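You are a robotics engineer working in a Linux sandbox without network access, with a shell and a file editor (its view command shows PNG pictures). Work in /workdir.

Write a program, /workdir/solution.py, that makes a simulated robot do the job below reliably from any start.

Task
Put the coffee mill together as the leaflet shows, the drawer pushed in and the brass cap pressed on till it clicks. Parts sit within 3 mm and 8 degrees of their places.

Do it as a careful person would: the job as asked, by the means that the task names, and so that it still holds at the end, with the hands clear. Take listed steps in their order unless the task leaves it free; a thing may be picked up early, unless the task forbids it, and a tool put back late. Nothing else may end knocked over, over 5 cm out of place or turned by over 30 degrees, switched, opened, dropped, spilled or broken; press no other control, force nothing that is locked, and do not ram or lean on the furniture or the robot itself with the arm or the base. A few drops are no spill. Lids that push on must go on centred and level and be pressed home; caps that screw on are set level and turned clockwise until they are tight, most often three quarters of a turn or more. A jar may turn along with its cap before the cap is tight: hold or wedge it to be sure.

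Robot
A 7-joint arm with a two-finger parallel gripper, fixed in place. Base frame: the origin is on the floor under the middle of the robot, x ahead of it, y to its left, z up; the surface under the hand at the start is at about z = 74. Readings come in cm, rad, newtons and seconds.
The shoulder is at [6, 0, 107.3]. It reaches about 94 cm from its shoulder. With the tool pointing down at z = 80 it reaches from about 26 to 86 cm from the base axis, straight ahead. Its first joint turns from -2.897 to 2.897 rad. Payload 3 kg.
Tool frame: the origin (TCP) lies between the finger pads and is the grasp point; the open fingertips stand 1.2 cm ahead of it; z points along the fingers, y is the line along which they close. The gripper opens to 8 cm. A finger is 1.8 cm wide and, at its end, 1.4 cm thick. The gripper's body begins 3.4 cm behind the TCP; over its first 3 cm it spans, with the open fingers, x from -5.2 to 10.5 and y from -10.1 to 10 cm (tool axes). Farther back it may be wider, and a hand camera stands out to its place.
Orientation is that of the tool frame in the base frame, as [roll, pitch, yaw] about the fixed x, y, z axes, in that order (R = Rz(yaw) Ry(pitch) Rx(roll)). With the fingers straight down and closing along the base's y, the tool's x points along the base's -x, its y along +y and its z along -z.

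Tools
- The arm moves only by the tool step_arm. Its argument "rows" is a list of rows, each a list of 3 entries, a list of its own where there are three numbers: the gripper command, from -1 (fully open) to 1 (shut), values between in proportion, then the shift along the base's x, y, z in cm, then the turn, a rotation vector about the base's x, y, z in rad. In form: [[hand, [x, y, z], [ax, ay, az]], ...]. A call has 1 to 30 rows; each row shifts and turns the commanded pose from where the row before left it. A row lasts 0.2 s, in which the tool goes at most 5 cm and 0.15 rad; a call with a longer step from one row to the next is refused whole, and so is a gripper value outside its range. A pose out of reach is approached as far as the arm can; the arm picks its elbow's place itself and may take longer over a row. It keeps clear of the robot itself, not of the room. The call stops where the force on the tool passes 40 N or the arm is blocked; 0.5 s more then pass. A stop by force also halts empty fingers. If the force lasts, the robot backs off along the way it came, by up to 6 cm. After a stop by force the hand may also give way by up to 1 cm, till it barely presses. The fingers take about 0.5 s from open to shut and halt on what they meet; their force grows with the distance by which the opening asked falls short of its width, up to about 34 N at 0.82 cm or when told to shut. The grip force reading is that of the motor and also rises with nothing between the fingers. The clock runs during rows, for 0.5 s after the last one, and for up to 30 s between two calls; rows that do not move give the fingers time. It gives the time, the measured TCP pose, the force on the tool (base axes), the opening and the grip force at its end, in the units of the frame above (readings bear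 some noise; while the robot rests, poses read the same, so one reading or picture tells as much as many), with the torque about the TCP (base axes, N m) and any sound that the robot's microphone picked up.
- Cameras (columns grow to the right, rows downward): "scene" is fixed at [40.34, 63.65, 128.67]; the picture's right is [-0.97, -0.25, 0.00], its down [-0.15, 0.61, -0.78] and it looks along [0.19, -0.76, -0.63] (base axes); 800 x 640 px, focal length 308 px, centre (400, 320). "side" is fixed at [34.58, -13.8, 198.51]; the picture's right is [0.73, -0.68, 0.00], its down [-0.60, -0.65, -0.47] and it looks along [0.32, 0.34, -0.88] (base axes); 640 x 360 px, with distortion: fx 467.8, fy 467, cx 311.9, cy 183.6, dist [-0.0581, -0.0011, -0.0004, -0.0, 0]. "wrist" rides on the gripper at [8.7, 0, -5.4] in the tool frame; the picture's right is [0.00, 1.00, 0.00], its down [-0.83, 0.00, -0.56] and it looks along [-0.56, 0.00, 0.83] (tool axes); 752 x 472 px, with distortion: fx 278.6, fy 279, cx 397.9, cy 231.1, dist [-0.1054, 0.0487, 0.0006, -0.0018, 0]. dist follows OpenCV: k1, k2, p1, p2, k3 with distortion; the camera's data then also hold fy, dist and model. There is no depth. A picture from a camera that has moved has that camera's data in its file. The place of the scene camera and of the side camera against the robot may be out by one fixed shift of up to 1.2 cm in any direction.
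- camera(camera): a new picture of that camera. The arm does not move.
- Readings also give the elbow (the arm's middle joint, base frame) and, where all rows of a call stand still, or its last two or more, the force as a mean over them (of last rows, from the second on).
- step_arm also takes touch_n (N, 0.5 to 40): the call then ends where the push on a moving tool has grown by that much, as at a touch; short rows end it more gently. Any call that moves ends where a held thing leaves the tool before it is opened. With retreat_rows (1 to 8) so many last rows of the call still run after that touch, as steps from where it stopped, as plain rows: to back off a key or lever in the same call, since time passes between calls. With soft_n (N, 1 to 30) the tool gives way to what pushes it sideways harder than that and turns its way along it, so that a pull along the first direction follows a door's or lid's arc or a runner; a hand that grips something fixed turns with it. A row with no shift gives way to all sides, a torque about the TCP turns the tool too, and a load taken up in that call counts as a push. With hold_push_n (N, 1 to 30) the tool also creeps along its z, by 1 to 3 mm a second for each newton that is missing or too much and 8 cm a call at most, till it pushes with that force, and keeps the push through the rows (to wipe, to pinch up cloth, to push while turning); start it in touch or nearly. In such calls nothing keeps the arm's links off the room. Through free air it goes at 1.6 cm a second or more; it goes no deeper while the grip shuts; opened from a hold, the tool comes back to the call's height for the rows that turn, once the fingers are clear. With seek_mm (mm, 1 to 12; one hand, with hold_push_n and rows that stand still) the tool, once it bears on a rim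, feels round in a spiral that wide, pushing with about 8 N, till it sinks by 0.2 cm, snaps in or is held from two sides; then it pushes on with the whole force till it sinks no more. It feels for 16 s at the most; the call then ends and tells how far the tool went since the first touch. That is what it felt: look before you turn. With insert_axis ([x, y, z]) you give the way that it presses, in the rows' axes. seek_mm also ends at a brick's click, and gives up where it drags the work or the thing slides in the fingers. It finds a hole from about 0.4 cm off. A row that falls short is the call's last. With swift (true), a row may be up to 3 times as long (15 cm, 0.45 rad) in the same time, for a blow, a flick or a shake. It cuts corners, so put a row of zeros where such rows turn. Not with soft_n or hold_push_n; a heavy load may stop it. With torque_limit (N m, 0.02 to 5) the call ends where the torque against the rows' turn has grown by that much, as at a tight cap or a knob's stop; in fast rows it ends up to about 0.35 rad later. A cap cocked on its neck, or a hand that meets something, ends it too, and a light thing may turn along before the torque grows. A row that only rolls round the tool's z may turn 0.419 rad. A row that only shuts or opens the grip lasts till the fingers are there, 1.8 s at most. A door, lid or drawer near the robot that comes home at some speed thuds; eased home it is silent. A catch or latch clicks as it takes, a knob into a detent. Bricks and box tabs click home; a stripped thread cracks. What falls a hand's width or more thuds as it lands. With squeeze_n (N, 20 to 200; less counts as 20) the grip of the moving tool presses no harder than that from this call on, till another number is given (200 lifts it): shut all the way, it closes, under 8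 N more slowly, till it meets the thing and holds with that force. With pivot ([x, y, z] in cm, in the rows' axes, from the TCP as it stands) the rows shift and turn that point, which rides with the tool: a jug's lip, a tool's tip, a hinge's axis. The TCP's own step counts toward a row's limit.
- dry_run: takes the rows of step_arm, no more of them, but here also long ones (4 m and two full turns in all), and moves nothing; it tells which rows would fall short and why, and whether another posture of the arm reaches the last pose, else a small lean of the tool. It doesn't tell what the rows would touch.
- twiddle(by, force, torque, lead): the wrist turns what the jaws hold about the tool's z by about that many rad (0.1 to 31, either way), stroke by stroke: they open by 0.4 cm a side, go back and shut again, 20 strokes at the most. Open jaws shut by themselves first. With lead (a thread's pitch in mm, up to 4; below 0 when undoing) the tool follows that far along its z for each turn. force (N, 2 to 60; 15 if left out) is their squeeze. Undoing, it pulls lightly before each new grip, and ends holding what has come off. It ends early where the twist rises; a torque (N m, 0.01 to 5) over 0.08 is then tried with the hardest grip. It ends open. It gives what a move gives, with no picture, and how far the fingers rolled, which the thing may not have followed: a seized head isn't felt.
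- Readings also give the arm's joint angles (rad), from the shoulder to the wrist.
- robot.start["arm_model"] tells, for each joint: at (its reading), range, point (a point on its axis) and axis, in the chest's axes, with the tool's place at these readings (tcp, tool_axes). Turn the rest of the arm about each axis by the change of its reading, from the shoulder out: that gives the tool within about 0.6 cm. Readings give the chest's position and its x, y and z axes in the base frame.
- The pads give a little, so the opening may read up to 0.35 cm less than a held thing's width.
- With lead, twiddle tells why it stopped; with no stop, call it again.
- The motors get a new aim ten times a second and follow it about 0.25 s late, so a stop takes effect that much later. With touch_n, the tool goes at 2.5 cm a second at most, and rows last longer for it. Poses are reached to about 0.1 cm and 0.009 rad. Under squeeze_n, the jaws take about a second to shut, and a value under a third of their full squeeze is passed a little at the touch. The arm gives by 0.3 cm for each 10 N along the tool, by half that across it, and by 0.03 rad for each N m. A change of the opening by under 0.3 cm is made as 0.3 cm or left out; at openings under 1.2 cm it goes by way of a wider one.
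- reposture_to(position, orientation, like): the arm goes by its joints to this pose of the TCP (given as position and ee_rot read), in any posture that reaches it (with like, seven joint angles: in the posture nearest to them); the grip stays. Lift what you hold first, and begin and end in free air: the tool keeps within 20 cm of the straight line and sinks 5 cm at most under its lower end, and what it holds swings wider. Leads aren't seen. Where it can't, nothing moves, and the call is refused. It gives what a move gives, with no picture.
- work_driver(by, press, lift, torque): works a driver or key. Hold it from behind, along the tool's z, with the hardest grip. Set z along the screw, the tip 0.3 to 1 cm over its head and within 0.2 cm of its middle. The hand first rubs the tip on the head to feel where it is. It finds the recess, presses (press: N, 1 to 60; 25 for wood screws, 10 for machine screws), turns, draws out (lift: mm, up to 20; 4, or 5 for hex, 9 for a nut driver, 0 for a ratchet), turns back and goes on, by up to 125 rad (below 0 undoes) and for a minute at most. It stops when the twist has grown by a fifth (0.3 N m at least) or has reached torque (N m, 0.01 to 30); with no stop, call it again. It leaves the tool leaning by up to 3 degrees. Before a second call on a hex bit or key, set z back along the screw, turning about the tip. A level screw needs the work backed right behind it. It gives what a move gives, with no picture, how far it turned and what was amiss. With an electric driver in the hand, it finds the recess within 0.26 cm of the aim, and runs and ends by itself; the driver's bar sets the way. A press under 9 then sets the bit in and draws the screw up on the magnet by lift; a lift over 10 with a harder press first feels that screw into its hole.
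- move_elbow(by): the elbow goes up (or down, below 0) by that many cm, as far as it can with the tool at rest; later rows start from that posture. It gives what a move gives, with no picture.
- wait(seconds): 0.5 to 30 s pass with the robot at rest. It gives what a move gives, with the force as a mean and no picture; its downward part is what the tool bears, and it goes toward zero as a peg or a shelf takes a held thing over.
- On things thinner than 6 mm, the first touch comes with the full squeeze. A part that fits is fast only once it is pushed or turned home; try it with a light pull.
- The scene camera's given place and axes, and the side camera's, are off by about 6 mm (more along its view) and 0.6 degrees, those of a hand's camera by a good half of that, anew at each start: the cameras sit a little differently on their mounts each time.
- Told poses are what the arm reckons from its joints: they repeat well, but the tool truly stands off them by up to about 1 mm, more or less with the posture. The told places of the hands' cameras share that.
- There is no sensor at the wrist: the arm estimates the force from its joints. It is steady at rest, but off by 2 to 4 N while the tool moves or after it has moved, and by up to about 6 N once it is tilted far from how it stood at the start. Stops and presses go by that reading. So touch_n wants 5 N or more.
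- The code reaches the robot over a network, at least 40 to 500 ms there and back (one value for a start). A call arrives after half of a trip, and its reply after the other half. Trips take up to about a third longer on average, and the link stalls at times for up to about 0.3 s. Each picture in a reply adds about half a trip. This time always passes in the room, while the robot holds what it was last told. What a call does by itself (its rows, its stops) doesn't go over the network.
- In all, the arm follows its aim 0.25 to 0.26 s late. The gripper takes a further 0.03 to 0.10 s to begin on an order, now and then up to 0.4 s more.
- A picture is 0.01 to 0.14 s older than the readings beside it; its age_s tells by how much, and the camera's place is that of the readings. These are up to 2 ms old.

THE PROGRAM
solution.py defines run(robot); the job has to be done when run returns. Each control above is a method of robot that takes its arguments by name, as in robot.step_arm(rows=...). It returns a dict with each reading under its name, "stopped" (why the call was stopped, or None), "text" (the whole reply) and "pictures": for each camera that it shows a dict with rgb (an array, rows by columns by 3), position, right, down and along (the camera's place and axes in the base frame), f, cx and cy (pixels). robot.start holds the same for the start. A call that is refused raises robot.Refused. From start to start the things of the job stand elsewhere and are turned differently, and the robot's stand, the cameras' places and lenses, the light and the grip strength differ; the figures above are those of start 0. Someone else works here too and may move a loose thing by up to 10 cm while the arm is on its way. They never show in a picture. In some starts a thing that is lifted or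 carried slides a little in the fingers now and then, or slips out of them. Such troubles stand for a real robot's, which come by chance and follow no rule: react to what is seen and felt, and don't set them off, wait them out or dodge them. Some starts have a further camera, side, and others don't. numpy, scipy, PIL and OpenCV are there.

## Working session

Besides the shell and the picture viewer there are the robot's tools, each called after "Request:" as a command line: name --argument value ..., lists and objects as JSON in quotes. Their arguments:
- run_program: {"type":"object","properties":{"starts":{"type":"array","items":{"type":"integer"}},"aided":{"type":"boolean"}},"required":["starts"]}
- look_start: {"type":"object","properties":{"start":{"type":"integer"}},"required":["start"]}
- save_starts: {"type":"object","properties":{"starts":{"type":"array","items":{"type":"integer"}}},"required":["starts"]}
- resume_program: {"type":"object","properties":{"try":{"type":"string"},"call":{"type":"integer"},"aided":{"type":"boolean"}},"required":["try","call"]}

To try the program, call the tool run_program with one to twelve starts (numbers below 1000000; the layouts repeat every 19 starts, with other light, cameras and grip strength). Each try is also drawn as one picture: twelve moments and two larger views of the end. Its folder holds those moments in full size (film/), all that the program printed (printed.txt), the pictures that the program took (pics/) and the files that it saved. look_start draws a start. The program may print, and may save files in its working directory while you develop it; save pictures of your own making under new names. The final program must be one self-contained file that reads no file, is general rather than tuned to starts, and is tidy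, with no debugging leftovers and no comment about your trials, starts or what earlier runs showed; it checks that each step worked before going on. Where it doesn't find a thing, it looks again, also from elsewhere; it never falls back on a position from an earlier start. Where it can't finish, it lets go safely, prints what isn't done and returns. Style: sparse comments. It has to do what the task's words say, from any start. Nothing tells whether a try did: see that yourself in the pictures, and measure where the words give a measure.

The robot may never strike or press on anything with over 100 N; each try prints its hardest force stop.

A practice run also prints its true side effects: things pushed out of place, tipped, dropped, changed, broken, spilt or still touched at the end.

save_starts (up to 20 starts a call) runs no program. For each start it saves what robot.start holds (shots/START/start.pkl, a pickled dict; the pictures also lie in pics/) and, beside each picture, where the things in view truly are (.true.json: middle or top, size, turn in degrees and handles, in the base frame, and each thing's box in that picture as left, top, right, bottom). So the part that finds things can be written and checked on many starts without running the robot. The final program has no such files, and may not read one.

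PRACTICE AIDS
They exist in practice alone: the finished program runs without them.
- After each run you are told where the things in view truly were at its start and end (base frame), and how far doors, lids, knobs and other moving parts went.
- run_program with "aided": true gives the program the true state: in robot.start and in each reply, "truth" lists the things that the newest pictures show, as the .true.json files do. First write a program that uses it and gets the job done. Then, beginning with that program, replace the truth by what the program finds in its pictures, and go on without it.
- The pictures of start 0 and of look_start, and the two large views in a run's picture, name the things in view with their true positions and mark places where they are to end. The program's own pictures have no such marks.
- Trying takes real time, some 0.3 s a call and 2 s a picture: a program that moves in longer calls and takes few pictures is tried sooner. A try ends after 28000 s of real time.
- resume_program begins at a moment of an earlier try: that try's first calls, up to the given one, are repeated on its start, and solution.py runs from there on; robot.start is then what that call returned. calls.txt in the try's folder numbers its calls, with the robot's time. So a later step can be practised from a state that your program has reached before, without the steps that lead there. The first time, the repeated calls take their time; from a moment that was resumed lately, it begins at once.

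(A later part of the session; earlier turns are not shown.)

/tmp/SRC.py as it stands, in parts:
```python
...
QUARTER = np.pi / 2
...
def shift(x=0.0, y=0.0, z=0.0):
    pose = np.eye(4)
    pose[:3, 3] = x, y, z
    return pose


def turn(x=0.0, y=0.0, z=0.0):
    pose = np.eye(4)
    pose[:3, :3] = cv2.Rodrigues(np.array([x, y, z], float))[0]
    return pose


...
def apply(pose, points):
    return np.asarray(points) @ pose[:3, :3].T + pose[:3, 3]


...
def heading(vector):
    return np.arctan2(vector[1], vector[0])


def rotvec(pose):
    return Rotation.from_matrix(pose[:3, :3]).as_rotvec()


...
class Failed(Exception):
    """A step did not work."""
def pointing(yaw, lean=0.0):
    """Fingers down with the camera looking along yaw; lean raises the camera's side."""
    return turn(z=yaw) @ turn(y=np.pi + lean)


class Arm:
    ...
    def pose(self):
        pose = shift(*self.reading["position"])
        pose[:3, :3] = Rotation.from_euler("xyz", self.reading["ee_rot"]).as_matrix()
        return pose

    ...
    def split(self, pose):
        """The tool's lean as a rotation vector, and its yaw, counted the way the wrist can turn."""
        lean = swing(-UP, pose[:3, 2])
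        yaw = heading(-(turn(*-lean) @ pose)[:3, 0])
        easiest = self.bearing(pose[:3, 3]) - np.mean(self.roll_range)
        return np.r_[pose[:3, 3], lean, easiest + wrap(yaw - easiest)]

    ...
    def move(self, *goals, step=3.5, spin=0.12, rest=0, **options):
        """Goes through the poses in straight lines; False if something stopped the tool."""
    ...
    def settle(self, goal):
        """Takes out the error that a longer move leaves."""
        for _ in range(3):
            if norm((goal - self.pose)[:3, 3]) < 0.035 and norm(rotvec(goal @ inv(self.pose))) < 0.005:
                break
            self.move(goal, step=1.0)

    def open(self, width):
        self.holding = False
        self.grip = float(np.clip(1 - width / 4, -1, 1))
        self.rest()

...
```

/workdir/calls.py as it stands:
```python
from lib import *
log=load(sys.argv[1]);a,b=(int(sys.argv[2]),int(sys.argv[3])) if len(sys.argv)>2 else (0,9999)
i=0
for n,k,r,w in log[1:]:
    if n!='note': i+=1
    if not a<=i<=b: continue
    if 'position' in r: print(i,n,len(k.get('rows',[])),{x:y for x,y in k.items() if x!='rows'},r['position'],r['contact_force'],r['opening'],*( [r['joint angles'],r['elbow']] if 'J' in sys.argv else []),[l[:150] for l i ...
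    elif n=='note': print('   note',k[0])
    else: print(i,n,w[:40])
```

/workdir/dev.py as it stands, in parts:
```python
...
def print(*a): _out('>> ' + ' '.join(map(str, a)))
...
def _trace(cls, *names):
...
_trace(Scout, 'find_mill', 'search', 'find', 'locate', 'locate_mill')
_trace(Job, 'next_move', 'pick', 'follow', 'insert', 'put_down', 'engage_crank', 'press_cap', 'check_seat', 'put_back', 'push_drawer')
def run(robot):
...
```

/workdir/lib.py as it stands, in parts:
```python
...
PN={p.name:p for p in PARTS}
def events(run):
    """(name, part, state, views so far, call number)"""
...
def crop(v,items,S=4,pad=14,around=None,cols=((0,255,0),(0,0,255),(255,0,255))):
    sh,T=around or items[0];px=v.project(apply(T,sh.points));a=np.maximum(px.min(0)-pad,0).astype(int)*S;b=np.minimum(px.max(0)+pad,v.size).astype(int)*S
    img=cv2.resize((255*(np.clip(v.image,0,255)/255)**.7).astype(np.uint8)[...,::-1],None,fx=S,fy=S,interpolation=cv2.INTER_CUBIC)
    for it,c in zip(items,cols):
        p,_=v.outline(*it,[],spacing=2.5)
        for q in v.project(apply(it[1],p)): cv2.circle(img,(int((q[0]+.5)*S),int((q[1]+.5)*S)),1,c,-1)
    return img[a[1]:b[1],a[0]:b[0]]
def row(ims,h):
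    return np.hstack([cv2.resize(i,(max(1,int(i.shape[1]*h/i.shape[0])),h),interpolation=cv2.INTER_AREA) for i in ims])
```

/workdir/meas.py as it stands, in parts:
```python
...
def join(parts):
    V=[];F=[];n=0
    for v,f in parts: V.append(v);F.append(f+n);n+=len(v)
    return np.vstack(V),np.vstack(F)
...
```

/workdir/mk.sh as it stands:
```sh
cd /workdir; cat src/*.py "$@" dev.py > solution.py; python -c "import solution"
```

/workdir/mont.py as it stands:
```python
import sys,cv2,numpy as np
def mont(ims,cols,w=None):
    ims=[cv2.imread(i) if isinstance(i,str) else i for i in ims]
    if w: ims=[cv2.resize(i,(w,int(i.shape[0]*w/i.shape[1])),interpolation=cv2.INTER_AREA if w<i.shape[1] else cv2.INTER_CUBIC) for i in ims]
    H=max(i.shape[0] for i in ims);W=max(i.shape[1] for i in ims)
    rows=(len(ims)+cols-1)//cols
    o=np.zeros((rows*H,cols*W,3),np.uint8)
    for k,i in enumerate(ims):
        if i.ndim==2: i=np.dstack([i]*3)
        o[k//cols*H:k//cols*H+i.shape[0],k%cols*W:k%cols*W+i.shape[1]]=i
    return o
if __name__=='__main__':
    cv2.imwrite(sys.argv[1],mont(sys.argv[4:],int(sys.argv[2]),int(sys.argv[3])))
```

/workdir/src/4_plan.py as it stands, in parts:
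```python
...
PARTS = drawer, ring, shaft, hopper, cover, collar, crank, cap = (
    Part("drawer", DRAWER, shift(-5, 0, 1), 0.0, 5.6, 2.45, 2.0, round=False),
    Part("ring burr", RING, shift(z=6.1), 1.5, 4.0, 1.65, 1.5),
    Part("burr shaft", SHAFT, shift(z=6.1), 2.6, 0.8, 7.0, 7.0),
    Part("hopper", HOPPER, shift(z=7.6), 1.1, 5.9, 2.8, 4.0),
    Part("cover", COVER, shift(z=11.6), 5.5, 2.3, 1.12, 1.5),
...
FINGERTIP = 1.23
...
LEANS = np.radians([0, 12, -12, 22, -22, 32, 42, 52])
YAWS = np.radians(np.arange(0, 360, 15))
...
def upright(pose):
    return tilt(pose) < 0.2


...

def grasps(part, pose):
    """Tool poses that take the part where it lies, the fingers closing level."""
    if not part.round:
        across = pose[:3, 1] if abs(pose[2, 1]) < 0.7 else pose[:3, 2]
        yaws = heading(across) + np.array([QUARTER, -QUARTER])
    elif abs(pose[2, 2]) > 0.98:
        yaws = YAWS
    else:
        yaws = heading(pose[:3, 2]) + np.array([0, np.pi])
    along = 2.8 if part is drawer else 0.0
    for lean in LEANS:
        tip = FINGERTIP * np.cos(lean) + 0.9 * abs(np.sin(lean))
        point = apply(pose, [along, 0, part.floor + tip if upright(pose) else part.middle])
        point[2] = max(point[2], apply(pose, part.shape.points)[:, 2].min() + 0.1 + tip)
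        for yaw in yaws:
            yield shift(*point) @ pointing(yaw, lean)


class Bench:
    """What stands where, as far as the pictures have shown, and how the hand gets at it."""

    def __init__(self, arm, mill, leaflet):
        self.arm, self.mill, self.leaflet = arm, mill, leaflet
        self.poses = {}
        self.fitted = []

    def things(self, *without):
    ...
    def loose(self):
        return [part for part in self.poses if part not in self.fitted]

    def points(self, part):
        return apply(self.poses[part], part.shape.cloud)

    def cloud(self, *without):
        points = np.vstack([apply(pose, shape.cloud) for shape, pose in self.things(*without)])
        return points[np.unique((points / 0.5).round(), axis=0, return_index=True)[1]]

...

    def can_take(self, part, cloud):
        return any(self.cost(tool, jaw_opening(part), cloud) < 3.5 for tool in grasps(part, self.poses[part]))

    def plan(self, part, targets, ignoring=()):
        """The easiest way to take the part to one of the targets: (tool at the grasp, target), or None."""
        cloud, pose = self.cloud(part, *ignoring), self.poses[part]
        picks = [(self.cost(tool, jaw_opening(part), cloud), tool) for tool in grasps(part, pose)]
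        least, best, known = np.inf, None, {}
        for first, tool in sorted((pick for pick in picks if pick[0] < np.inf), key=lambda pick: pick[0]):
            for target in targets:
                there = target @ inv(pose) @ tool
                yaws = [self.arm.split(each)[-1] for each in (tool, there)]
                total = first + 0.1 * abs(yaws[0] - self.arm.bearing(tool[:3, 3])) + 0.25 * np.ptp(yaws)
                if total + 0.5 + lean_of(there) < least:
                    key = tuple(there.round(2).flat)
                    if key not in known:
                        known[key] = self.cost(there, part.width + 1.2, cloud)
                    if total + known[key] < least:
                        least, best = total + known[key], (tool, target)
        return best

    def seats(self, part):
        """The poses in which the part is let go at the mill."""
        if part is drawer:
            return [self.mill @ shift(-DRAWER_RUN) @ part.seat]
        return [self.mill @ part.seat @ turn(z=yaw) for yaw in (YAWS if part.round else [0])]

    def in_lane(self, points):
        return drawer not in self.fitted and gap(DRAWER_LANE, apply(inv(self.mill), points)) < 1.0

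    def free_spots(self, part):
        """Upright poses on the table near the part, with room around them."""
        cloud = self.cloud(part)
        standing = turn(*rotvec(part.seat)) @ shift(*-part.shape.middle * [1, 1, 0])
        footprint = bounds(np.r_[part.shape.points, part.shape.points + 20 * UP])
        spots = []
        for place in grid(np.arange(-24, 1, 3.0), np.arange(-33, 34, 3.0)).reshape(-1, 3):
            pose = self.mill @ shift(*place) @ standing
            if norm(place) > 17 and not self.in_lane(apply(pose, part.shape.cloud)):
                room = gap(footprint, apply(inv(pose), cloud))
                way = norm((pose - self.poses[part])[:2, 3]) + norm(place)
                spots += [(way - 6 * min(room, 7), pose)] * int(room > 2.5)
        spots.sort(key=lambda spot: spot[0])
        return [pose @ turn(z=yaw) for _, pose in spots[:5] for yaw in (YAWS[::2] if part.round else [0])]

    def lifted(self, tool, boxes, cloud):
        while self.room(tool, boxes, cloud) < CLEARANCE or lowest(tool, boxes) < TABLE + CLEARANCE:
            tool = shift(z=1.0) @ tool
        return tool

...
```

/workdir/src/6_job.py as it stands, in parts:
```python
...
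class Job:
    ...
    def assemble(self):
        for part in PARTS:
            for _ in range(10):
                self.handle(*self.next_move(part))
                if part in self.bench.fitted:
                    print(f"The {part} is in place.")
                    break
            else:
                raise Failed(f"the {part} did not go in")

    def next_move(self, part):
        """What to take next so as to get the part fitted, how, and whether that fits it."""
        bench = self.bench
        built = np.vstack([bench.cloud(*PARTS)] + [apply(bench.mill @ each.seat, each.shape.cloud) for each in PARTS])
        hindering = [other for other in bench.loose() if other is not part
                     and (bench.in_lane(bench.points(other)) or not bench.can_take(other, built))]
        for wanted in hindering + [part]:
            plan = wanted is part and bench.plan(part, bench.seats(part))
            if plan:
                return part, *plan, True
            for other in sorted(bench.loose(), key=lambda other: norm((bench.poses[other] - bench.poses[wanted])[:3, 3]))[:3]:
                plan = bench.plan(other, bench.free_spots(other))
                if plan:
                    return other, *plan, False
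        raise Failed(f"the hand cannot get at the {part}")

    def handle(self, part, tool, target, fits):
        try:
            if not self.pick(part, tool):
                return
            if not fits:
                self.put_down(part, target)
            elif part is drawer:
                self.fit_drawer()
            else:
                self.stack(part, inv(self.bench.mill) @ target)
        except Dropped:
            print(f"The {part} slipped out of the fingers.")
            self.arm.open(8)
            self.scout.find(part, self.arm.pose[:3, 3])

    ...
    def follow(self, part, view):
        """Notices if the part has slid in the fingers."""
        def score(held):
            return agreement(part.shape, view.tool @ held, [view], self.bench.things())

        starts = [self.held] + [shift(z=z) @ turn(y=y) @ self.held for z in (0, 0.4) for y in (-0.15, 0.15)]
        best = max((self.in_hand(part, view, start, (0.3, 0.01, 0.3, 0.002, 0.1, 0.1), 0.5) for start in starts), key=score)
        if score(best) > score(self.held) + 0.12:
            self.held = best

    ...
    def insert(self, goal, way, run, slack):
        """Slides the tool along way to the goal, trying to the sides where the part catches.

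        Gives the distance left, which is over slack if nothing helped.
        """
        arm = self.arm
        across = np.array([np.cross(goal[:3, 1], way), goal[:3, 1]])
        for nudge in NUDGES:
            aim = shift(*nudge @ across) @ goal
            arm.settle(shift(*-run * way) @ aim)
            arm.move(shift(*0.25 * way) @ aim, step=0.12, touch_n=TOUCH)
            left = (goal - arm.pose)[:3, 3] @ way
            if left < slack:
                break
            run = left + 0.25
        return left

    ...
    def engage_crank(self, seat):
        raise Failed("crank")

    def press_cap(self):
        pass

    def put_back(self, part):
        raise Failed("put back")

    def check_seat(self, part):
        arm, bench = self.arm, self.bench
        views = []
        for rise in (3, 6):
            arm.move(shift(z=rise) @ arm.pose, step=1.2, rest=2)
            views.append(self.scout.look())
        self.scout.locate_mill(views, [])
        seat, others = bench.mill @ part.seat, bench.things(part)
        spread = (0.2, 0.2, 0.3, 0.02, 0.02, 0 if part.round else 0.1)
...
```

View /workdir/v/a.png

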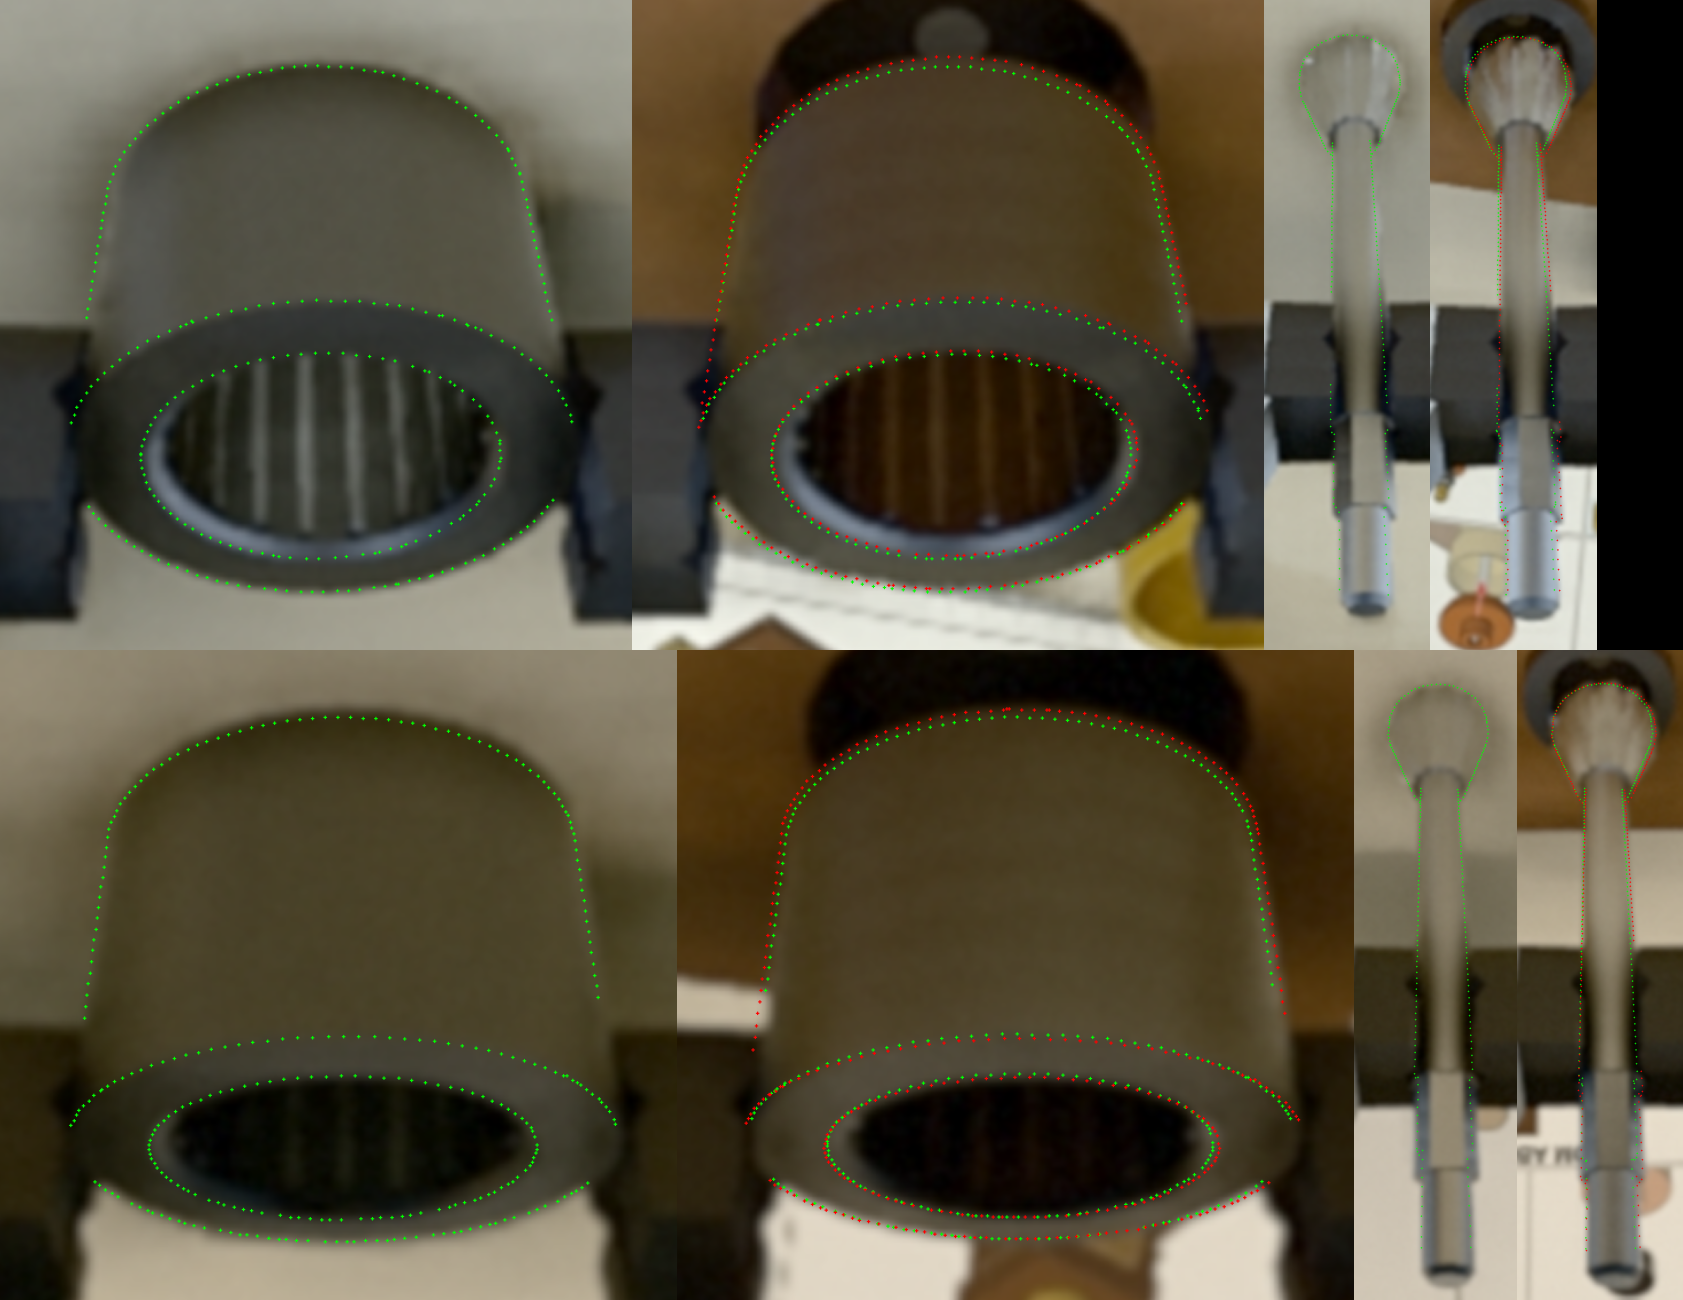

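```bash
cd /workdir && grep -h "next_move\|search\|find" runs/017_start12/printed.txt | cut -c1-170; grep -h "drawer" runs/017_start{5,6,9}/printed.txt | grep -v "locate(" | cut -c1-170;  grep -h "insert" runs/017_start{5,6,9}/printed.txt | cut -c1-10,60-170
```

```text
#0-4 find_mill() -> ([56.19 10.42 74.00|0.0 0.0 -0.1] V)
#22-22 search(cover (V V V V V V V V V)) -> (62.55 -4.42 74.00)
#22-22 search(drawer (V V V V V V V V V)) -> (53.97 45.96 74.00)
#22-22 search(hopper (V V V V V V V V V)) -> (48.78 -17.20 74.00)
#22-22 search(ring burr (V V V V V V V V V)) -> (33.86 26.05 74.00)
#22-22 search(crank (V V V V V V V V V)) -> (65.46 3.30 74.00)
#22-22 search(collar (V V V V V V V V V)) -> (52.72 25.83 74.00)
#22-22 search(cap (V V V V V V V V V)) -> (55.84 -5.69 74.00)
#22-22 search(burr shaft (V V V V V V V V V)) -> (70.72 13.64 74.00)
#22-22 next_move(drawer) -> (cover [62.55 -4.42 76.35|180.0 0.0 -105.0] [44.47 -4.02 74.00|0.0 0.0 0.0] False)
#43-43 search(cover (V V V)) -> (62.48 -4.41 74.00)
#36-43 find(cover (58.87 -4.34 80.41)) -> None
#43-43 next_move(drawer) -> (cover [62.48 -4.41 76.35|180.0 0.0 -105.0] [47.47 -4.01 74.00|0.0 0.0 -30.0] False)
#59-59 next_move(drawer) -> (burr shaft [70.72 13.64 82.23|-180.0 0.0 -165.0] [56.45 34.99 74.00|0.0 0.0 0.0] False)
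#76-76 next_move(drawer) -> (cap [55.84 -5.69 75.48|180.0 0.0 -75.0] [56.47 -7.01 74.00|0.0 0.0 0.0] False)
#90-90 next_move(drawer) -> (cap [56.47 -7.01 75.48|180.0 0.0 -75.0] [56.47 -7.01 74.00|0.0 0.0 0.0] False)
#106-106 next_move(drawer) -> (cap [56.47 -7.01 75.48|180.0 0.0 -75.0] [56.47 -7.01 74.00|0.0 0.0 0.0] False)
#122-122 next_move(drawer) -> (cap [56.47 -7.01 75.48|180.0 0.0 -75.0] [56.47 -7.01 74.00|0.0 0.0 0.0] False)
#138-138 next_move(drawer) -> (cap [56.47 -7.01 75.48|180.0 0.0 -75.0] [56.47 -7.01 74.00|0.0 0.0 0.0] False)
#154-154 next_move(drawer) -> (cap [56.47 -7.01 75.48|180.0 0.0 -75.0] [56.47 -7.01 74.00|0.0 0.0 0.0] False)
#167-167 next_move(drawer) -> (cap [56.47 -7.01 75.48|180.0 0.0 -75.0] [56.47 -7.01 74.00|0.0 0.0 0.0] False)
#22-22 search(drawer (V V V V V V V V V)) -> (41.14 5.22 74.00)
#22-22 next_move(drawer) -> (ring burr [45.70 -6.91 76.88|180.0 0.0 165.0] [49.51 15.08 74.00|0.0 0.0 -0.0] False)
#37-37 next_move(drawer) -> (drawer [38.76 3.76 77.84|-180.0 -12.0 -148.5] [51.31 -8.92 75.00|0.0 0.0 -0.0] True)
#37-48 pick(drawer [38.76 3.76 77.84|-180.0 -12.0 -148.5]) -> True held [-3.54 -0.02 3.23|179.8 -12.2 0.6]
#52-52 follow(drawer V) -> None held [-3.52 0.02 3.24|179.9 -12.4 -0.0]
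#60-66 push_drawer() -> None
drawer [-0.2   0.01  0.08] [-0.001  0.008 -0.012] 0.75
#66-70 check_seat(drawer) -> None
The drawer is in place.
#23-23 search(drawer (V V V V V V V V V)) -> (60.02 -3.79 74.00)
#23-23 next_move(drawer) -> (drawer [60.93 -1.14 77.84|-180.0 12.0 -108.9] [46.27 -24.01 75.00|0.0 0.0 -0.2] True)
#23-35 pick(drawer [60.93 -1.14 77.84|-180.0 12.0 -108.9]) -> True held [3.38 0.03 3.15|-179.9 -12.2 -179.6]
#39-39 follow(drawer V) -> None held [3.55 -0.02 2.99|-180.0 -12.9 -179.9]
#46-50 push_drawer() -> None
drawer [-0.11 -0.05  0.06] [ 0.001  0.006 -0.003] 0.77
#50-54 check_seat(drawer) -> None
The drawer is in place.
#22-22 search(drawer (V V V V V V V V V)) -> (29.19 49.57 74.00)
#29-29 next_move(drawer) -> (drawer [30.10 46.92 77.84|-180.0 -12.0 -71.0] [49.69 29.94 75.00|0.0 0.0 44.7] True)
#29-41 pick(drawer [30.10 46.92 77.84|-180.0 -12.0 -71.0]) -> True held [-3.52 -0.01 3.13|179.9 -12.3 0.2]
#45-45 follow(drawer V) -> None held [-3.52 -0.01 3.13|179.9 -12.3 0.2]
#53-59 push_drawer() -> None
drawer [-0.24 -0.04  0.15] [-0.004 -0.001 -0.006] 0.73
#59-63 check_seat(drawer) -> None
The drawer is in place.
#52-57 ins0.00 0.00) 4.10 0.60) -> -0.30
#85-93 ins0.00 -1.00) 1.80 0.30) -> 0.17
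#112-164 i0 -0.00 -1.00) 2.90 0.30) -> 0.51
#39-43 ins-0.00 0.00) 4.10 0.60) -> -0.35
#69-73 ins0.00 -1.00) 1.80 0.30) -> 0.08
#92-142 in -0.00 -1.00) 2.90 0.30) -> 0.40
#45-50 ins.70 0.00) 4.10 0.60) -> -0.09
#79-87 ins -0.00 -1.00) 1.80 0.30) -> 0.13
#106-156 i00 -0.00 -1.00) 2.90 0.30) -> 0.48
```

```bash
cd /workdir && python calls.py 017_start12 30 37 | cut -c1-260; python - <<'E'
p='src/4_plan.py'; s=open(p).read()
a=s.index('def grasps'); b=s.index('class Bench')
s=s[:a]+'''def grasps(part, pose, makeshift):
    """Tool poses that take the part where it lies, the fingers closing level.

    The makeshift ones do for moving it about, but not for fitting it.
    """
    if not part.round:
        across = pose[:3, 1] if abs(pose[2, 1]) < 0.7 else pose[:3, 2]
        yaws = heading(across) + np.array([QUARTER, -QUARTER])
    elif abs(pose[2, 2]) > 0.98:
        yaws = YAWS
    else:
        yaws = heading(pose[:3, 2]) + np.array([0, np.pi])
    holds = [(2.8 if part is drawer else 0.0, part.floor, yaws)]
    if makeshift and upright(pose):
        holds += {drawer: [(6.5, part.floor, yaws)], crank: [(6.8, 1.4, YAWS)]}.get(part, [])
    bottom = apply(pose, part.shape.points)[:, 2].min()
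    for (along, floor, yaws), lean in itertools.product(holds, LEANS):
        tip = FINGERTIP * np.cos(lean) + 0.9 * abs(np.sin(lean))
        point = apply(pose, [along, 0, floor + tip if upright(pose) else part.middle])
        point[2] = max(point[2], bottom + 0.1 + tip)
        for yaw in yaws:
            yield shift(*point) @ pointing(yaw, lean)


'''+s[b:]
s=s.replace("for tool in grasps(part, self.poses[part]))","for tool in grasps(part, self.poses[part], makeshift))").replace("def can_take(self, part, cloud):","def can_take(self, part, cloud, makeshift=False):")
s=s.replace("def plan(self, part, targets, ignoring=()):","def plan(self, part, targets, makeshift=False):").replace("self.cloud(part, *ignoring)","self.cloud(part)").replace("for tool in grasps(part, pose)]","for tool in grasps(part, pose, makeshift)]")
s=s.replace('''    def lifted(self''','''    def blockers(self, part):
        """Loose parts that keep the hand from this one."""
        near = [other for other in self.loose() if 0 < norm((self.poses[other] - self.poses[part])[:3, 3]) < 18]
        for count in (1, 2):
            for others in itertools.combinations(near, count):
                if self.can_take(part, self.cloud(part, *others), True):
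                    return list(others)
        return []

    def next_move(self, part):
        """What to take next so as to get the part fitted: (part, tool, target, whether that fits it)."""
        built = np.vstack([self.cloud(*PARTS)] + [apply(self.mill @ each.seat, each.shape.cloud) for each in PARTS])
        hindering = [other for other in self.loose() if other is not part
                     and (self.in_lane(self.points(other)) or not self.can_take(other, built))]
        for wanted in hindering + [part]:
            plan = wanted is part and self.plan(part, self.seats(part))
            if plan:
                return part, *plan, True
            for moved in [wanted] + self.blockers(wanted):
                plan = self.plan(moved, self.free_spots(moved), True)
                if plan:
                    return moved, *plan, False
        raise Failed(f"the hand cannot get at the {part}")

    def lifted(self''')
open(p,'w').write(s)
p='src/6_job.py'; s=open(p).read()
a=s.index('    def next_move'); b=s.index('    def handle')
s=s[:a]+s[b:]
s=s.replace("self.next_move(part)","self.bench.next_move(part)")
s=s.replace("score(self.held) + 0.12","score(self.held) + 0.5")
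s=s.replace('''        raise Failed("crank")
''','''        arm = self.arm
        goal = self.bench.mill @ seat @ inv(self.held)
        hub = shift(*(arm.pose @ self.held)[:3, 3])
        for angle in (0.6, -0.6, 0.2, 0):
            turned = hub @ turn(z=angle - rotvec(arm.pose @ inv(goal))[2]) @ inv(hub) @ arm.pose
            arm.move(turned, spin=0.04, hold_push_n=4)
            print("turned", angle, (arm.pose - goal)[:3, 3].round(2), arm.force)
        return (arm.pose - goal)[2, 3]
''').replace('''    def press_cap(self):
        pass
''','''    def press_cap(self):
        arm, bench = self.arm, self.bench
        top = apply(bench.poses[cap], [0, 0, 1.81 + FINGERTIP])
        press = shift(*top) @ pointing(arm.split(arm.pose)[-1])
        arm.move(shift(z=3) @ arm.pose, step=1.0)
        arm.open(0)
        arm.move(shift(z=0.6) @ press, step=0.5)
        arm.settle(shift(z=0.4) @ press)
        for force in (14, 22, 32):
            if any("snap" in sound for sound in arm.heard):
                break
            arm.move(shift(z=-2) @ press, step=0.1, touch_n=force)
        print(arm.heard)
''')
open(p,'w').write(s)
s=open('dev.py').read()
s=s.replace("_trace(Job, 'next_move', ","_trace(Bench, 'next_move')\n_trace(Job, ")
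open('dev.py','w').write(s)
E
sh mk.sh
```

```text
30 step_arm 1 {} [62.47, -4.38, 76.39] [-0.3, -0.8, 1.8] 3.86 [] move<settle<pick<g<handle<assemble
31 step_arm 1 {} [62.56, -4.49, 76.49] [-0.4, -0.2, 0.8] 3.86 [] move<settle<pick<g<handle<assemble
32 step_arm 1 {} [62.49, -4.41, 76.4] [0.3, -0.6, 1.6] 3.86 [] move<settle<pick<g<handle<assemble
33 step_arm 3 {} [62.48, -4.4, 76.4] [-0.4, -0.5, 1.5] 2.34 ['mean force: [-0.08, -0.45, 1.44]'] shut<pick<g<handle<assemble
34 camera picture<pick<g<handle<assemble
   note pick
35 step_arm 11 {} [58.86, -4.34, 80.4] [1.1, 0.4, -0.1] 0.0 ['stopped in row 4: the held thing left the tool; the commanded pose is now the measured one'] move<travel<go<carry<put_down<g<handle<a
36 step_arm 2 {} [58.87, -4.34, 80.41] [1.0, 0.4, 0.2] 8.0 ['mean force: [1.02, 0.36, 0.17]'] rest<open<handle<assemble
37 step_arm 13 {} [58.88, -4.33, 88.99] [0.4, 0.7, -0.5] 8.0 [] move<travel<go<find<g<handle<assemble
```

Request:
run_program --starts '[5,6,9,12,13,16]' --aided true

```text
start 5: the program ran to its end; ended at 469 s after 267 calls; force stops 0; side effects: none; picture: runs/018_start5/film.png
truly, at the start (base frame, cm): mill drawer middle [38.5, 3.5, 76.0], turned 121.0 degrees; ring burr middle [45.7, -7.0, 75.3], turned 86.0 degrees; burr shaft middle [58.4, 10.2, 79.5], turned -114.0 degrees; brass hopper middle [74.7, 1.4, 76.3], turned 39.0 degrees; copper cover middle [44.9, -23.3, 75.0], turned 106.0 degrees; black collar middle [63.2, -29.7, 74.6], turned -160.0 degrees; crank middle [50.5, -43.2, 75.5], turned 135.0 degrees; brass cap middle [71.9, -20.5, 74.9], turned -34.0 degrees
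truly, at the end (base frame, cm): mill drawer middle [59.5, -9.0, 77.0], turned -90.0 degrees; ring burr middle [61.4, -8.9, 81.4], turned 89.0 degrees; burr shaft middle [61.5, -8.9, 85.6], turned -148.0 degrees; brass hopper middle [61.5, -8.9, 83.9], turned 27.0 degrees; copper cover middle [61.5, -8.9, 86.6], turned 104.0 degrees; black collar middle [61.5, -8.9, 88.3], turned -166.0 degrees; crank middle [61.6, -12.6, 90.2], turned -88.0 degrees; brass cap middle [61.5, -9.0, 91.1], turned -32.0 degrees; leaflet middle [92.8, -10.1, 87.3], turned -95.0 degrees
 | collar [0.01 0.02 0.04] [-0.     0.002 -0.   ] 0.88 | collar | turned 0.6 [ 0.   -0.08  0.2 ] [-1.3  0.1 -0.6] | turned -0.6 [ 0.07 -0.03  0.12] [-3.9  1.1  4.1] | turned 0.2 [-0.16 -0.04  0.11] [-1.6  2.1  5.8] | turned 0 [-0.13 -0.    0.1 ] [-0.8  1.   3.6] | crank [-0.   -0.12  0.27] [0.019 0.08  0.032] 0.83 | crank | ['snap'] | cap [-0.01 -0.01  0.18] [0.009 0.011 0.   ] 0.94 | cap | cpu 47

start 6: the program ran to its end; ended at 398 s after 240 calls; force stops 0; side effects: none; picture: runs/018_start6/film.png
truly, at the start (base frame, cm): mill drawer middle [61.0, -0.8, 76.0], turned -19.0 degrees; ring burr middle [43.5, -2.2, 75.3], turned 21.0 degrees; burr shaft middle [51.5, -6.6, 79.5], turned -97.0 degrees; brass hopper middle [55.3, -43.1, 76.3], turned 49.0 degrees; copper cover middle [42.0, -62.1, 75.0], turned -69.0 degrees; black collar middle [47.3, -33.3, 74.6], turned 139.0 degrees; crank middle [42.1, -13.6, 75.5], turned 154.0 degrees; brass cap middle [56.4, -10.8, 74.9], turned -128.0 degrees
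truly, at the end (base frame, cm): mill drawer middle [54.5, -23.9, 77.0], turned -90.0 degrees; ring burr middle [56.5, -24.0, 81.4], turned 21.0 degrees; burr shaft middle [56.5, -24.0, 85.6], turned -90.0 degrees; brass hopper middle [56.5, -24.0, 83.9], turned 57.0 degrees; copper cover middle [56.6, -24.0, 86.6], turned -113.0 degrees; black collar middle [56.6, -24.0, 88.3], turned 138.0 degrees; crank middle [56.5, -27.6, 90.2], turned -90.0 degrees; brass cap middle [56.5, -24.0, 91.0], turned -127.0 degrees; leaflet middle [88.0, -26.0, 87.3], turned -85.0 degrees
collar [-0.04 -0.02  0.08] [ 0.004  0.001 -0.   ] 0.88 | collar | turned 0.6 [-0.01 -0.06  1.1 ] [-0.5 -0.6  3.5] | turned -0.6 [ 0.   -0.08  0.09] [-1.4 -1.5  4.9] | turned 0.2 [ 0.03 -0.03  0.09] [-2.9 -1.3  3.8] | turned 0 [ 0.01 -0.05  0.09] [-2.4 -0.1  4.2] | crank [0.02 0.02 0.21] [0.014 0.084 0.007] 0.79 | crank | ['snap'] | cap [ 0.04 -0.01  0.03] [-0.002 -0.002 -0.   ] 0.85 | cap | cpu 44

start 9: the program ran to its end; ended at 501 s after 267 calls; force stops 0; side effects: mill crank is still touched; picture: runs/018_start9/film.png
truly, at the start (base frame, cm): mill drawer middle [30.2, 46.4, 76.0], turned -161.0 degrees; ring burr middle [41.4, 69.5, 75.3], turned -19.0 degrees; burr shaft middle [52.5, 54.2, 79.5], turned -76.0 degrees; brass hopper middle [72.0, 36.4, 76.3], turned -129.0 degrees; copper cover middle [69.5, 24.5, 75.0], turned 165.0 degrees; black collar middle [73.0, 12.2, 74.6], turned 23.0 degrees; crank middle [72.8, 2.0, 75.5], turned 157.0 degrees; brass cap middle [78.3, 39.9, 74.9], turned 118.0 degrees
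truly, at the end (base frame, cm): mill drawer middle [55.5, 35.7, 77.0], turned -45.0 degrees; ring burr middle [56.9, 37.2, 81.4], turned -19.0 degrees; burr shaft middle [57.0, 37.3, 85.6], turned -80.0 degrees; brass hopper middle [56.9, 37.2, 83.9], turned -101.0 degrees; copper cover middle [57.0, 37.3, 86.6], turned 162.0 degrees; black collar middle [57.0, 37.3, 88.3], turned 27.0 degrees; crank middle [59.6, 34.7, 91.2], turned -45.0 degrees; brass cap middle [78.3, 39.9, 74.9], turned 118.0 degrees; leaflet middle [75.6, 64.8, 87.3], turned -43.0 degrees
013  0.03  -0.   ] 0.41 | ring burr | burr shaft [-0.2   0.02  0.19] [0.002 0.001 0.   ] 0.68 | burr shaft | hopper [ 0.01 -0.04  0.03] [-0.028  0.025  0.   ] 0.88 | hopper | cover [ 0.01 -0.01  0.22] [ 0.017 -0.001 -0.   ] 0.79 | cover | collar [-0.09  0.12  0.09] [0.002 0.002 0.   ] 0.7 | collar | tion.py", line 1218, in put_back
    raise Failed("put back")
<run_path>.Failed: put back
 | cpu 47

start 12: the program ran to its end; ended at 528 s after 317 calls; force stops 0; side effects: none; picture: runs/018_start12/film.png
truly, at the start (base frame, cm): mill drawer middle [57.1, 46.1, 76.0], turned -87.0 degrees; ring burr middle [33.9, 26.1, 75.3], turned -114.0 degrees; burr shaft middle [70.7, 13.6, 79.5], turned -73.0 degrees; brass hopper middle [48.8, -17.2, 76.3], turned -38.0 degrees; copper cover middle [62.6, -4.4, 75.0], turned 21.0 degrees; black collar middle [52.8, 25.8, 74.6], turned -125.0 degrees; crank middle [68.1, 5.7, 75.5], turned 42.0 degrees; brass cap middle [55.9, -5.7, 74.9], turned -23.0 degrees
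truly, at the end (base frame, cm): mill drawer middle [54.5, 10.9, 77.0], turned -90.0 degrees; ring burr middle [56.5, 11.0, 81.4], turned -114.0 degrees; burr shaft middle [56.5, 10.9, 85.6], turned -89.0 degrees; brass hopper middle [56.5, 11.0, 83.9], turned -37.0 degrees; copper cover middle [56.5, 10.9, 86.6], turned 20.0 degrees; black collar middle [56.5, 10.9, 88.3], turned -130.0 degrees; crank middle [56.5, 7.4, 90.2], turned -89.0 degrees; brass cap middle [56.5, 10.9, 91.0], turned -25.0 degrees; leaflet middle [85.5, 14.2, 87.3], turned -90.0 degrees
 collar [0.02 0.02 0.01] [-0.    -0.004 -0.   ] 0.83 | collar | turned 0.6 [-0.02 -0.08  0.06] [-0.1  0.   5. ] | turned -0.6 [-0.   -0.05  0.02] [ 0.3 -0.3  4.5] | turned 0.2 [-0.02 -0.08  0.02] [-0.3 -0.5  3.6] | turned 0 [-0.01 -0.15  0.02] [-0.2  0.   6. ] | crank [ 0.12 -0.06  0.11] [0.008 0.05  0.002] 0.9 | crank | ['snap'] | cap [-0.04 -0.12  0.04] [-0.003  0.004 -0.   ] 0.92 | cap | cpu 52

start 13: the program ran to its end; ended at 547 s after 289 calls; force stops 0; side effects: none; picture: runs/018_start13/film.png
truly, at the start (base frame, cm): mill drawer middle [67.7, 8.3, 76.0], turned -154.0 degrees; ring burr middle [54.5, -1.9, 75.3], turned -84.0 degrees; burr shaft middle [62.8, -7.2, 79.5], turned -116.0 degrees; brass hopper middle [77.3, -45.9, 76.3], turned 106.0 degrees; copper cover middle [41.1, -18.3, 75.0], turned 109.0 degrees; black collar middle [73.1, -32.3, 74.6], turned -54.0 degrees; crank middle [58.6, -33.9, 75.5], turned 12.0 degrees; brass cap middle [41.1, -48.7, 74.9], turned -85.0 degrees
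truly, at the end (base frame, cm): mill drawer middle [59.5, -19.1, 77.0], turned -90.0 degrees; ring burr middle [61.6, -19.1, 81.4], turned -93.0 degrees; burr shaft middle [61.6, -19.2, 85.6], turned -151.0 degrees; brass hopper middle [61.6, -19.1, 83.9], turned -47.0 degrees; copper cover middle [61.6, -19.2, 86.6], turned 103.0 degrees; black collar middle [61.6, -19.2, 88.3], turned -33.0 degrees; crank middle [61.5, -22.8, 90.2], turned -91.0 degrees; brass cap middle [61.6, -19.2, 91.0], turned -89.0 degrees; leaflet middle [88.9, -12.2, 87.3], turned -88.0 degrees
lar [0.02 0.02 0.06] [ 0.003 -0.005  0.   ] 0.84 | collar | turned 0.6 [ 0.03 -0.11  0.81] [-1.  -1.5 -0.1] | turned -0.6 [ 0.14 -0.12  0.52] [-2.7  0.5  3. ] | turned 0.2 [ 0.01 -0.23  0.13] [-1.7 -0.2  4.4] | turned 0 [ 0.04 -0.24  0.13] [-1.2  0.4  3.3] | crank [ 0.19  0.1  -0.21] [ 0.025  0.023 -0.012] 0.71 | crank | ['snap'] | cap [ 0.09 -0.23  0.  ] [-0.002  0.    -0.   ] 0.84 | cap | cpu 47

start 16: the program ran to its end; ended at 431 s after 272 calls; force stops 0; side effects: none; picture: runs/018_start16/film.png
truly, at the start (base frame, cm): mill drawer middle [45.8, 62.6, 76.0], turned 134.0 degrees; ring burr middle [40.4, 44.0, 75.3], turned 7.0 degrees; burr shaft middle [51.1, 49.1, 79.5], turned -68.0 degrees; brass hopper middle [71.0, 28.7, 76.3], turned -41.0 degrees; copper cover middle [78.9, 15.3, 75.0], turned -70.0 degrees; black collar middle [47.3, 24.5, 74.6], turned -60.0 degrees; crank middle [65.4, 18.5, 75.5], turned 74.0 degrees; brass cap middle [43.8, 29.8, 74.9], turned -99.0 degrees
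truly, at the end (base frame, cm): mill drawer middle [55.5, 35.8, 77.0], turned -45.0 degrees; ring burr middle [56.9, 37.1, 81.4], turned 1.0 degrees; burr shaft middle [56.8, 37.1, 85.6], turned -104.0 degrees; brass hopper middle [56.9, 37.2, 83.9], turned -40.0 degrees; copper cover middle [56.9, 37.1, 86.6], turned -70.0 degrees; black collar middle [56.9, 37.2, 88.3], turned -69.0 degrees; crank middle [59.5, 34.7, 90.2], turned -44.0 degrees; brass cap middle [56.9, 37.1, 91.1], turned -112.0 degrees; leaflet middle [83.1, 45.5, 87.3], turned -55.0 degrees
4 | cover | collar [-0.07  0.02  0.07] [0.005 0.008 0.   ] 0.87 | collar | turned 0.6 [ 0.   -0.15  0.01] [ 2.   0.4 -0.2] | turned -0.6 [0.07 0.11 0.02] [1.1 0.2 5.1] | turned 0.2 [-0.19 -0.06  0.01] [3.2 1.7 2.1] | turned 0 [-0.19 -0.06  0.01] [1.2 1.  3.8] | crank [-0.24 -0.09  0.21] [0.017 0.076 0.022] 0.79 | crank | ['snap'] | cap [-0.02  0.02  0.18] [ 0.007  0.015 -0.   ] 0.92 | cap | cpu 49
```

View /workdir/runs/018_start13/film.png

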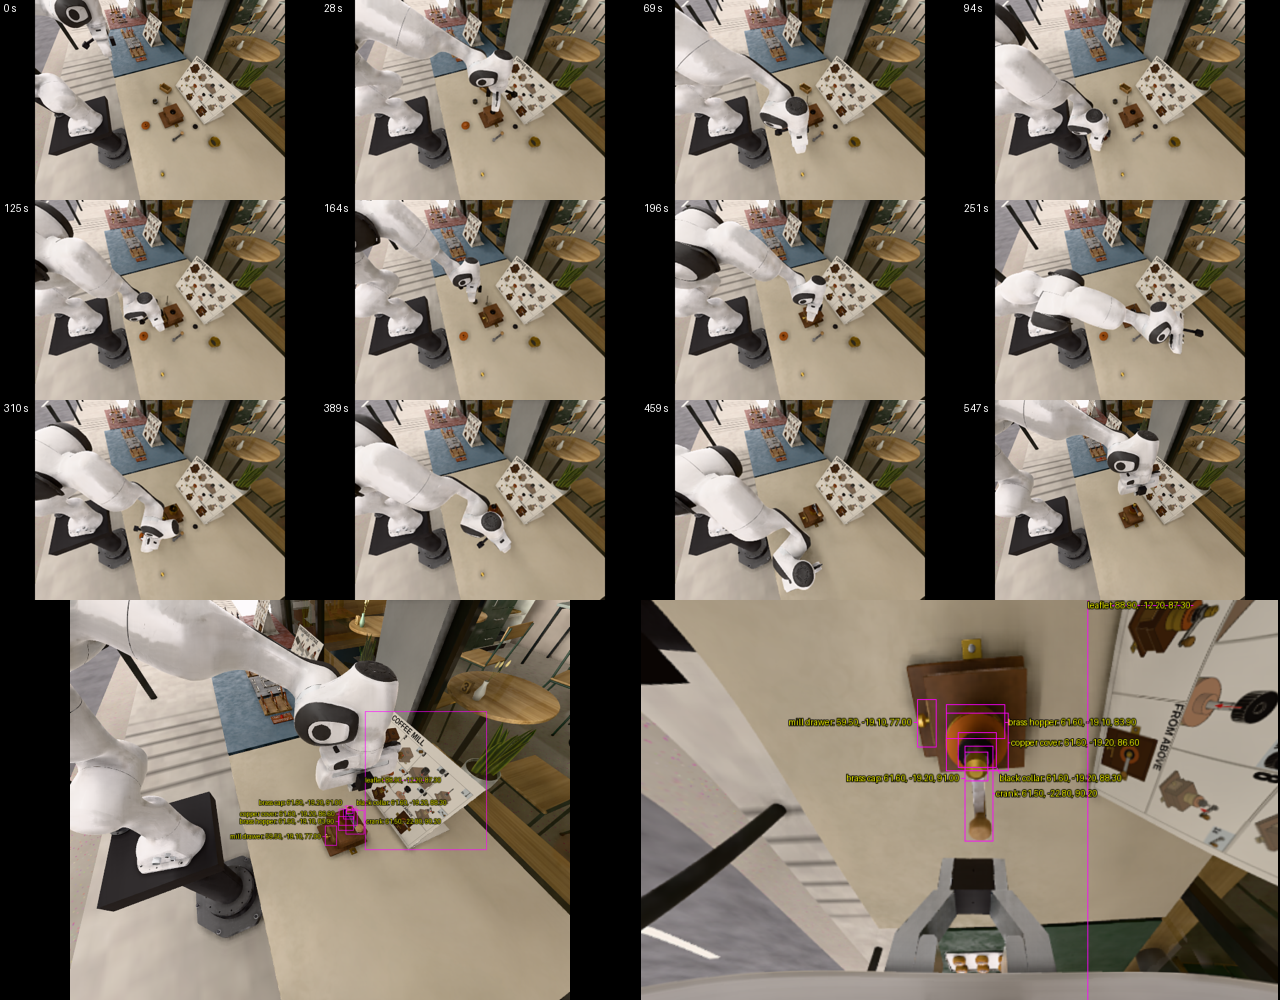

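```bash
cd /workdir; cat > summ.py <<'E'
import sys,re,glob
for pat in sys.argv[1:]:
  for d in sorted(glob.glob(f'/workdir/runs/{pat}*'),key=lambda d:int(d.split('start')[-1])):
    out=[];part=''
    for l in open(d+'/trace.txt'):
        m=re.match(r'#(\d+)-(\d+) (\w+)\((.*)',l)
        if m:
            a,b,n,rest=int(m[1]),int(m[2]),m[3],m[4]
            if n=='next_move' and 'RAISED' not in l:
                part=rest.split('-> (')[1].split(' [')[0].replace('burr ','').replace(' burr','');out.append('| '+(part if 'True)' in l[-8:] else '('+part+')'))
            if 'RAISED' in l: out.append(f'{n}!{l.split("RAISED ")[1].strip()}@{b}')
            elif n=='insert': out.append(f'i{b-a}:{rest.split("-> ")[1]}')
            elif n=='find': out.append(f'FIND({rest.split(" (")[0][:10]})@{a}')
            elif n=='pick' and '-> False' in l: out.append(f'MISS@{b}')
            elif n=='engage_crank': out.append(f'e{b-a}:{rest.split("-> ")[1]}')
            elif n=='check_seat' and '-> False' in l: out.append(f'NOTSEATED@{b}')
            elif n=='follow' and '-> True' in l: out.append(f'SLID@{b}')
    print(d.split('/')[-1],' '.join(out))
E
python summ.py 018
```

```text
018_start5 | (ring) | drawer FIND(drawer)@44 MISS@51 | drawer i5:-0.36 | ring i2:0.04 | shaft i4:0.05 | hopper i4:0.02 | cover i5:0.05 | collar i5:0.08 | crank i4:1.19 e4:0.10 | cap i4:0.16
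018_start6 | drawer i11:-0.27 | ring i3:0.07 | shaft i4:0.08 | hopper i4:-0.02 | cover i5:0.06 | collar i5:0.10 | crank i4:1.08 e5:0.09 | cap i4:0.18
018_start9 FIND(cap)@22 | drawer i3:-0.11 | ring FIND(ring burr)@73 | ring i2:0.08 | shaft i4:0.08 | hopper i4:-0.05 | cover i5:0.15 | collar i5:-0.02 | crank i52:1.23 put_back!Failed('put back')@267
018_start12 | (shaft) | (crank) | drawer i5:-0.23 | ring i4:0.06 | shaft FIND(burr shaft)@122 MISS@130 | shaft i4:0.12 | hopper i2:-0.29 | cover i5:0.09 | collar i5:0.04 | crank i4:0.06 e5:0.02 | cap i20:0.06
018_start13 | (cover) | drawer i5:-0.27 | ring i8:0.07 | shaft i4:0.01 | hopper i3:0.00 | cover i5:0.09 | collar i4:0.09 | crank i4:1.15 e5:0.13 | cap i35:0.11
018_start16 | (collar) FIND(collar)@28 MISS@35 | (cap) | drawer i4:-0.04 | ring i4:0.03 | shaft i4:-0.02 | hopper i4:-0.05 | cover i5:0.04 | collar i5:0.01 | crank i4:1.04 e5:0.01 | cap i8:0.16
```

```bash
cd /workdir && python - <<'E'
from lib import *
rows=[]
EV={r:events(r) for r in ('018_start6','018_start16')}
for parts in (('hopper',),('cover',),('collar','cap'),('crank','drawer')):
    ims=[]
    for part in parts:
      for run,ev in EV.items():
        e=[e for e in ev if e[0]=='pick' and e[1]==part][-1];f=[e for e in ev if e[0]=='follow' and e[1]==part][-1]
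        sh=PN[part].shape
        for v in (e[3][-1],f[3][-1]):
            if len(parts)==1 or (run[-2:]=='t6')==(v is e[3][-1]) or part=='cap' and run[-2:]=='t6': ims.append(crop(v,[(sh,v.tool@e[2]['held'])],S=6,pad=8))
    r=row(ims,420);rows.append(cv2.resize(r,(1900,int(420*1900/r.shape[1])),interpolation=cv2.INTER_AREA))
cv2.imwrite('v/a.png',np.vstack(rows))
E
```

```text
(no output)
```

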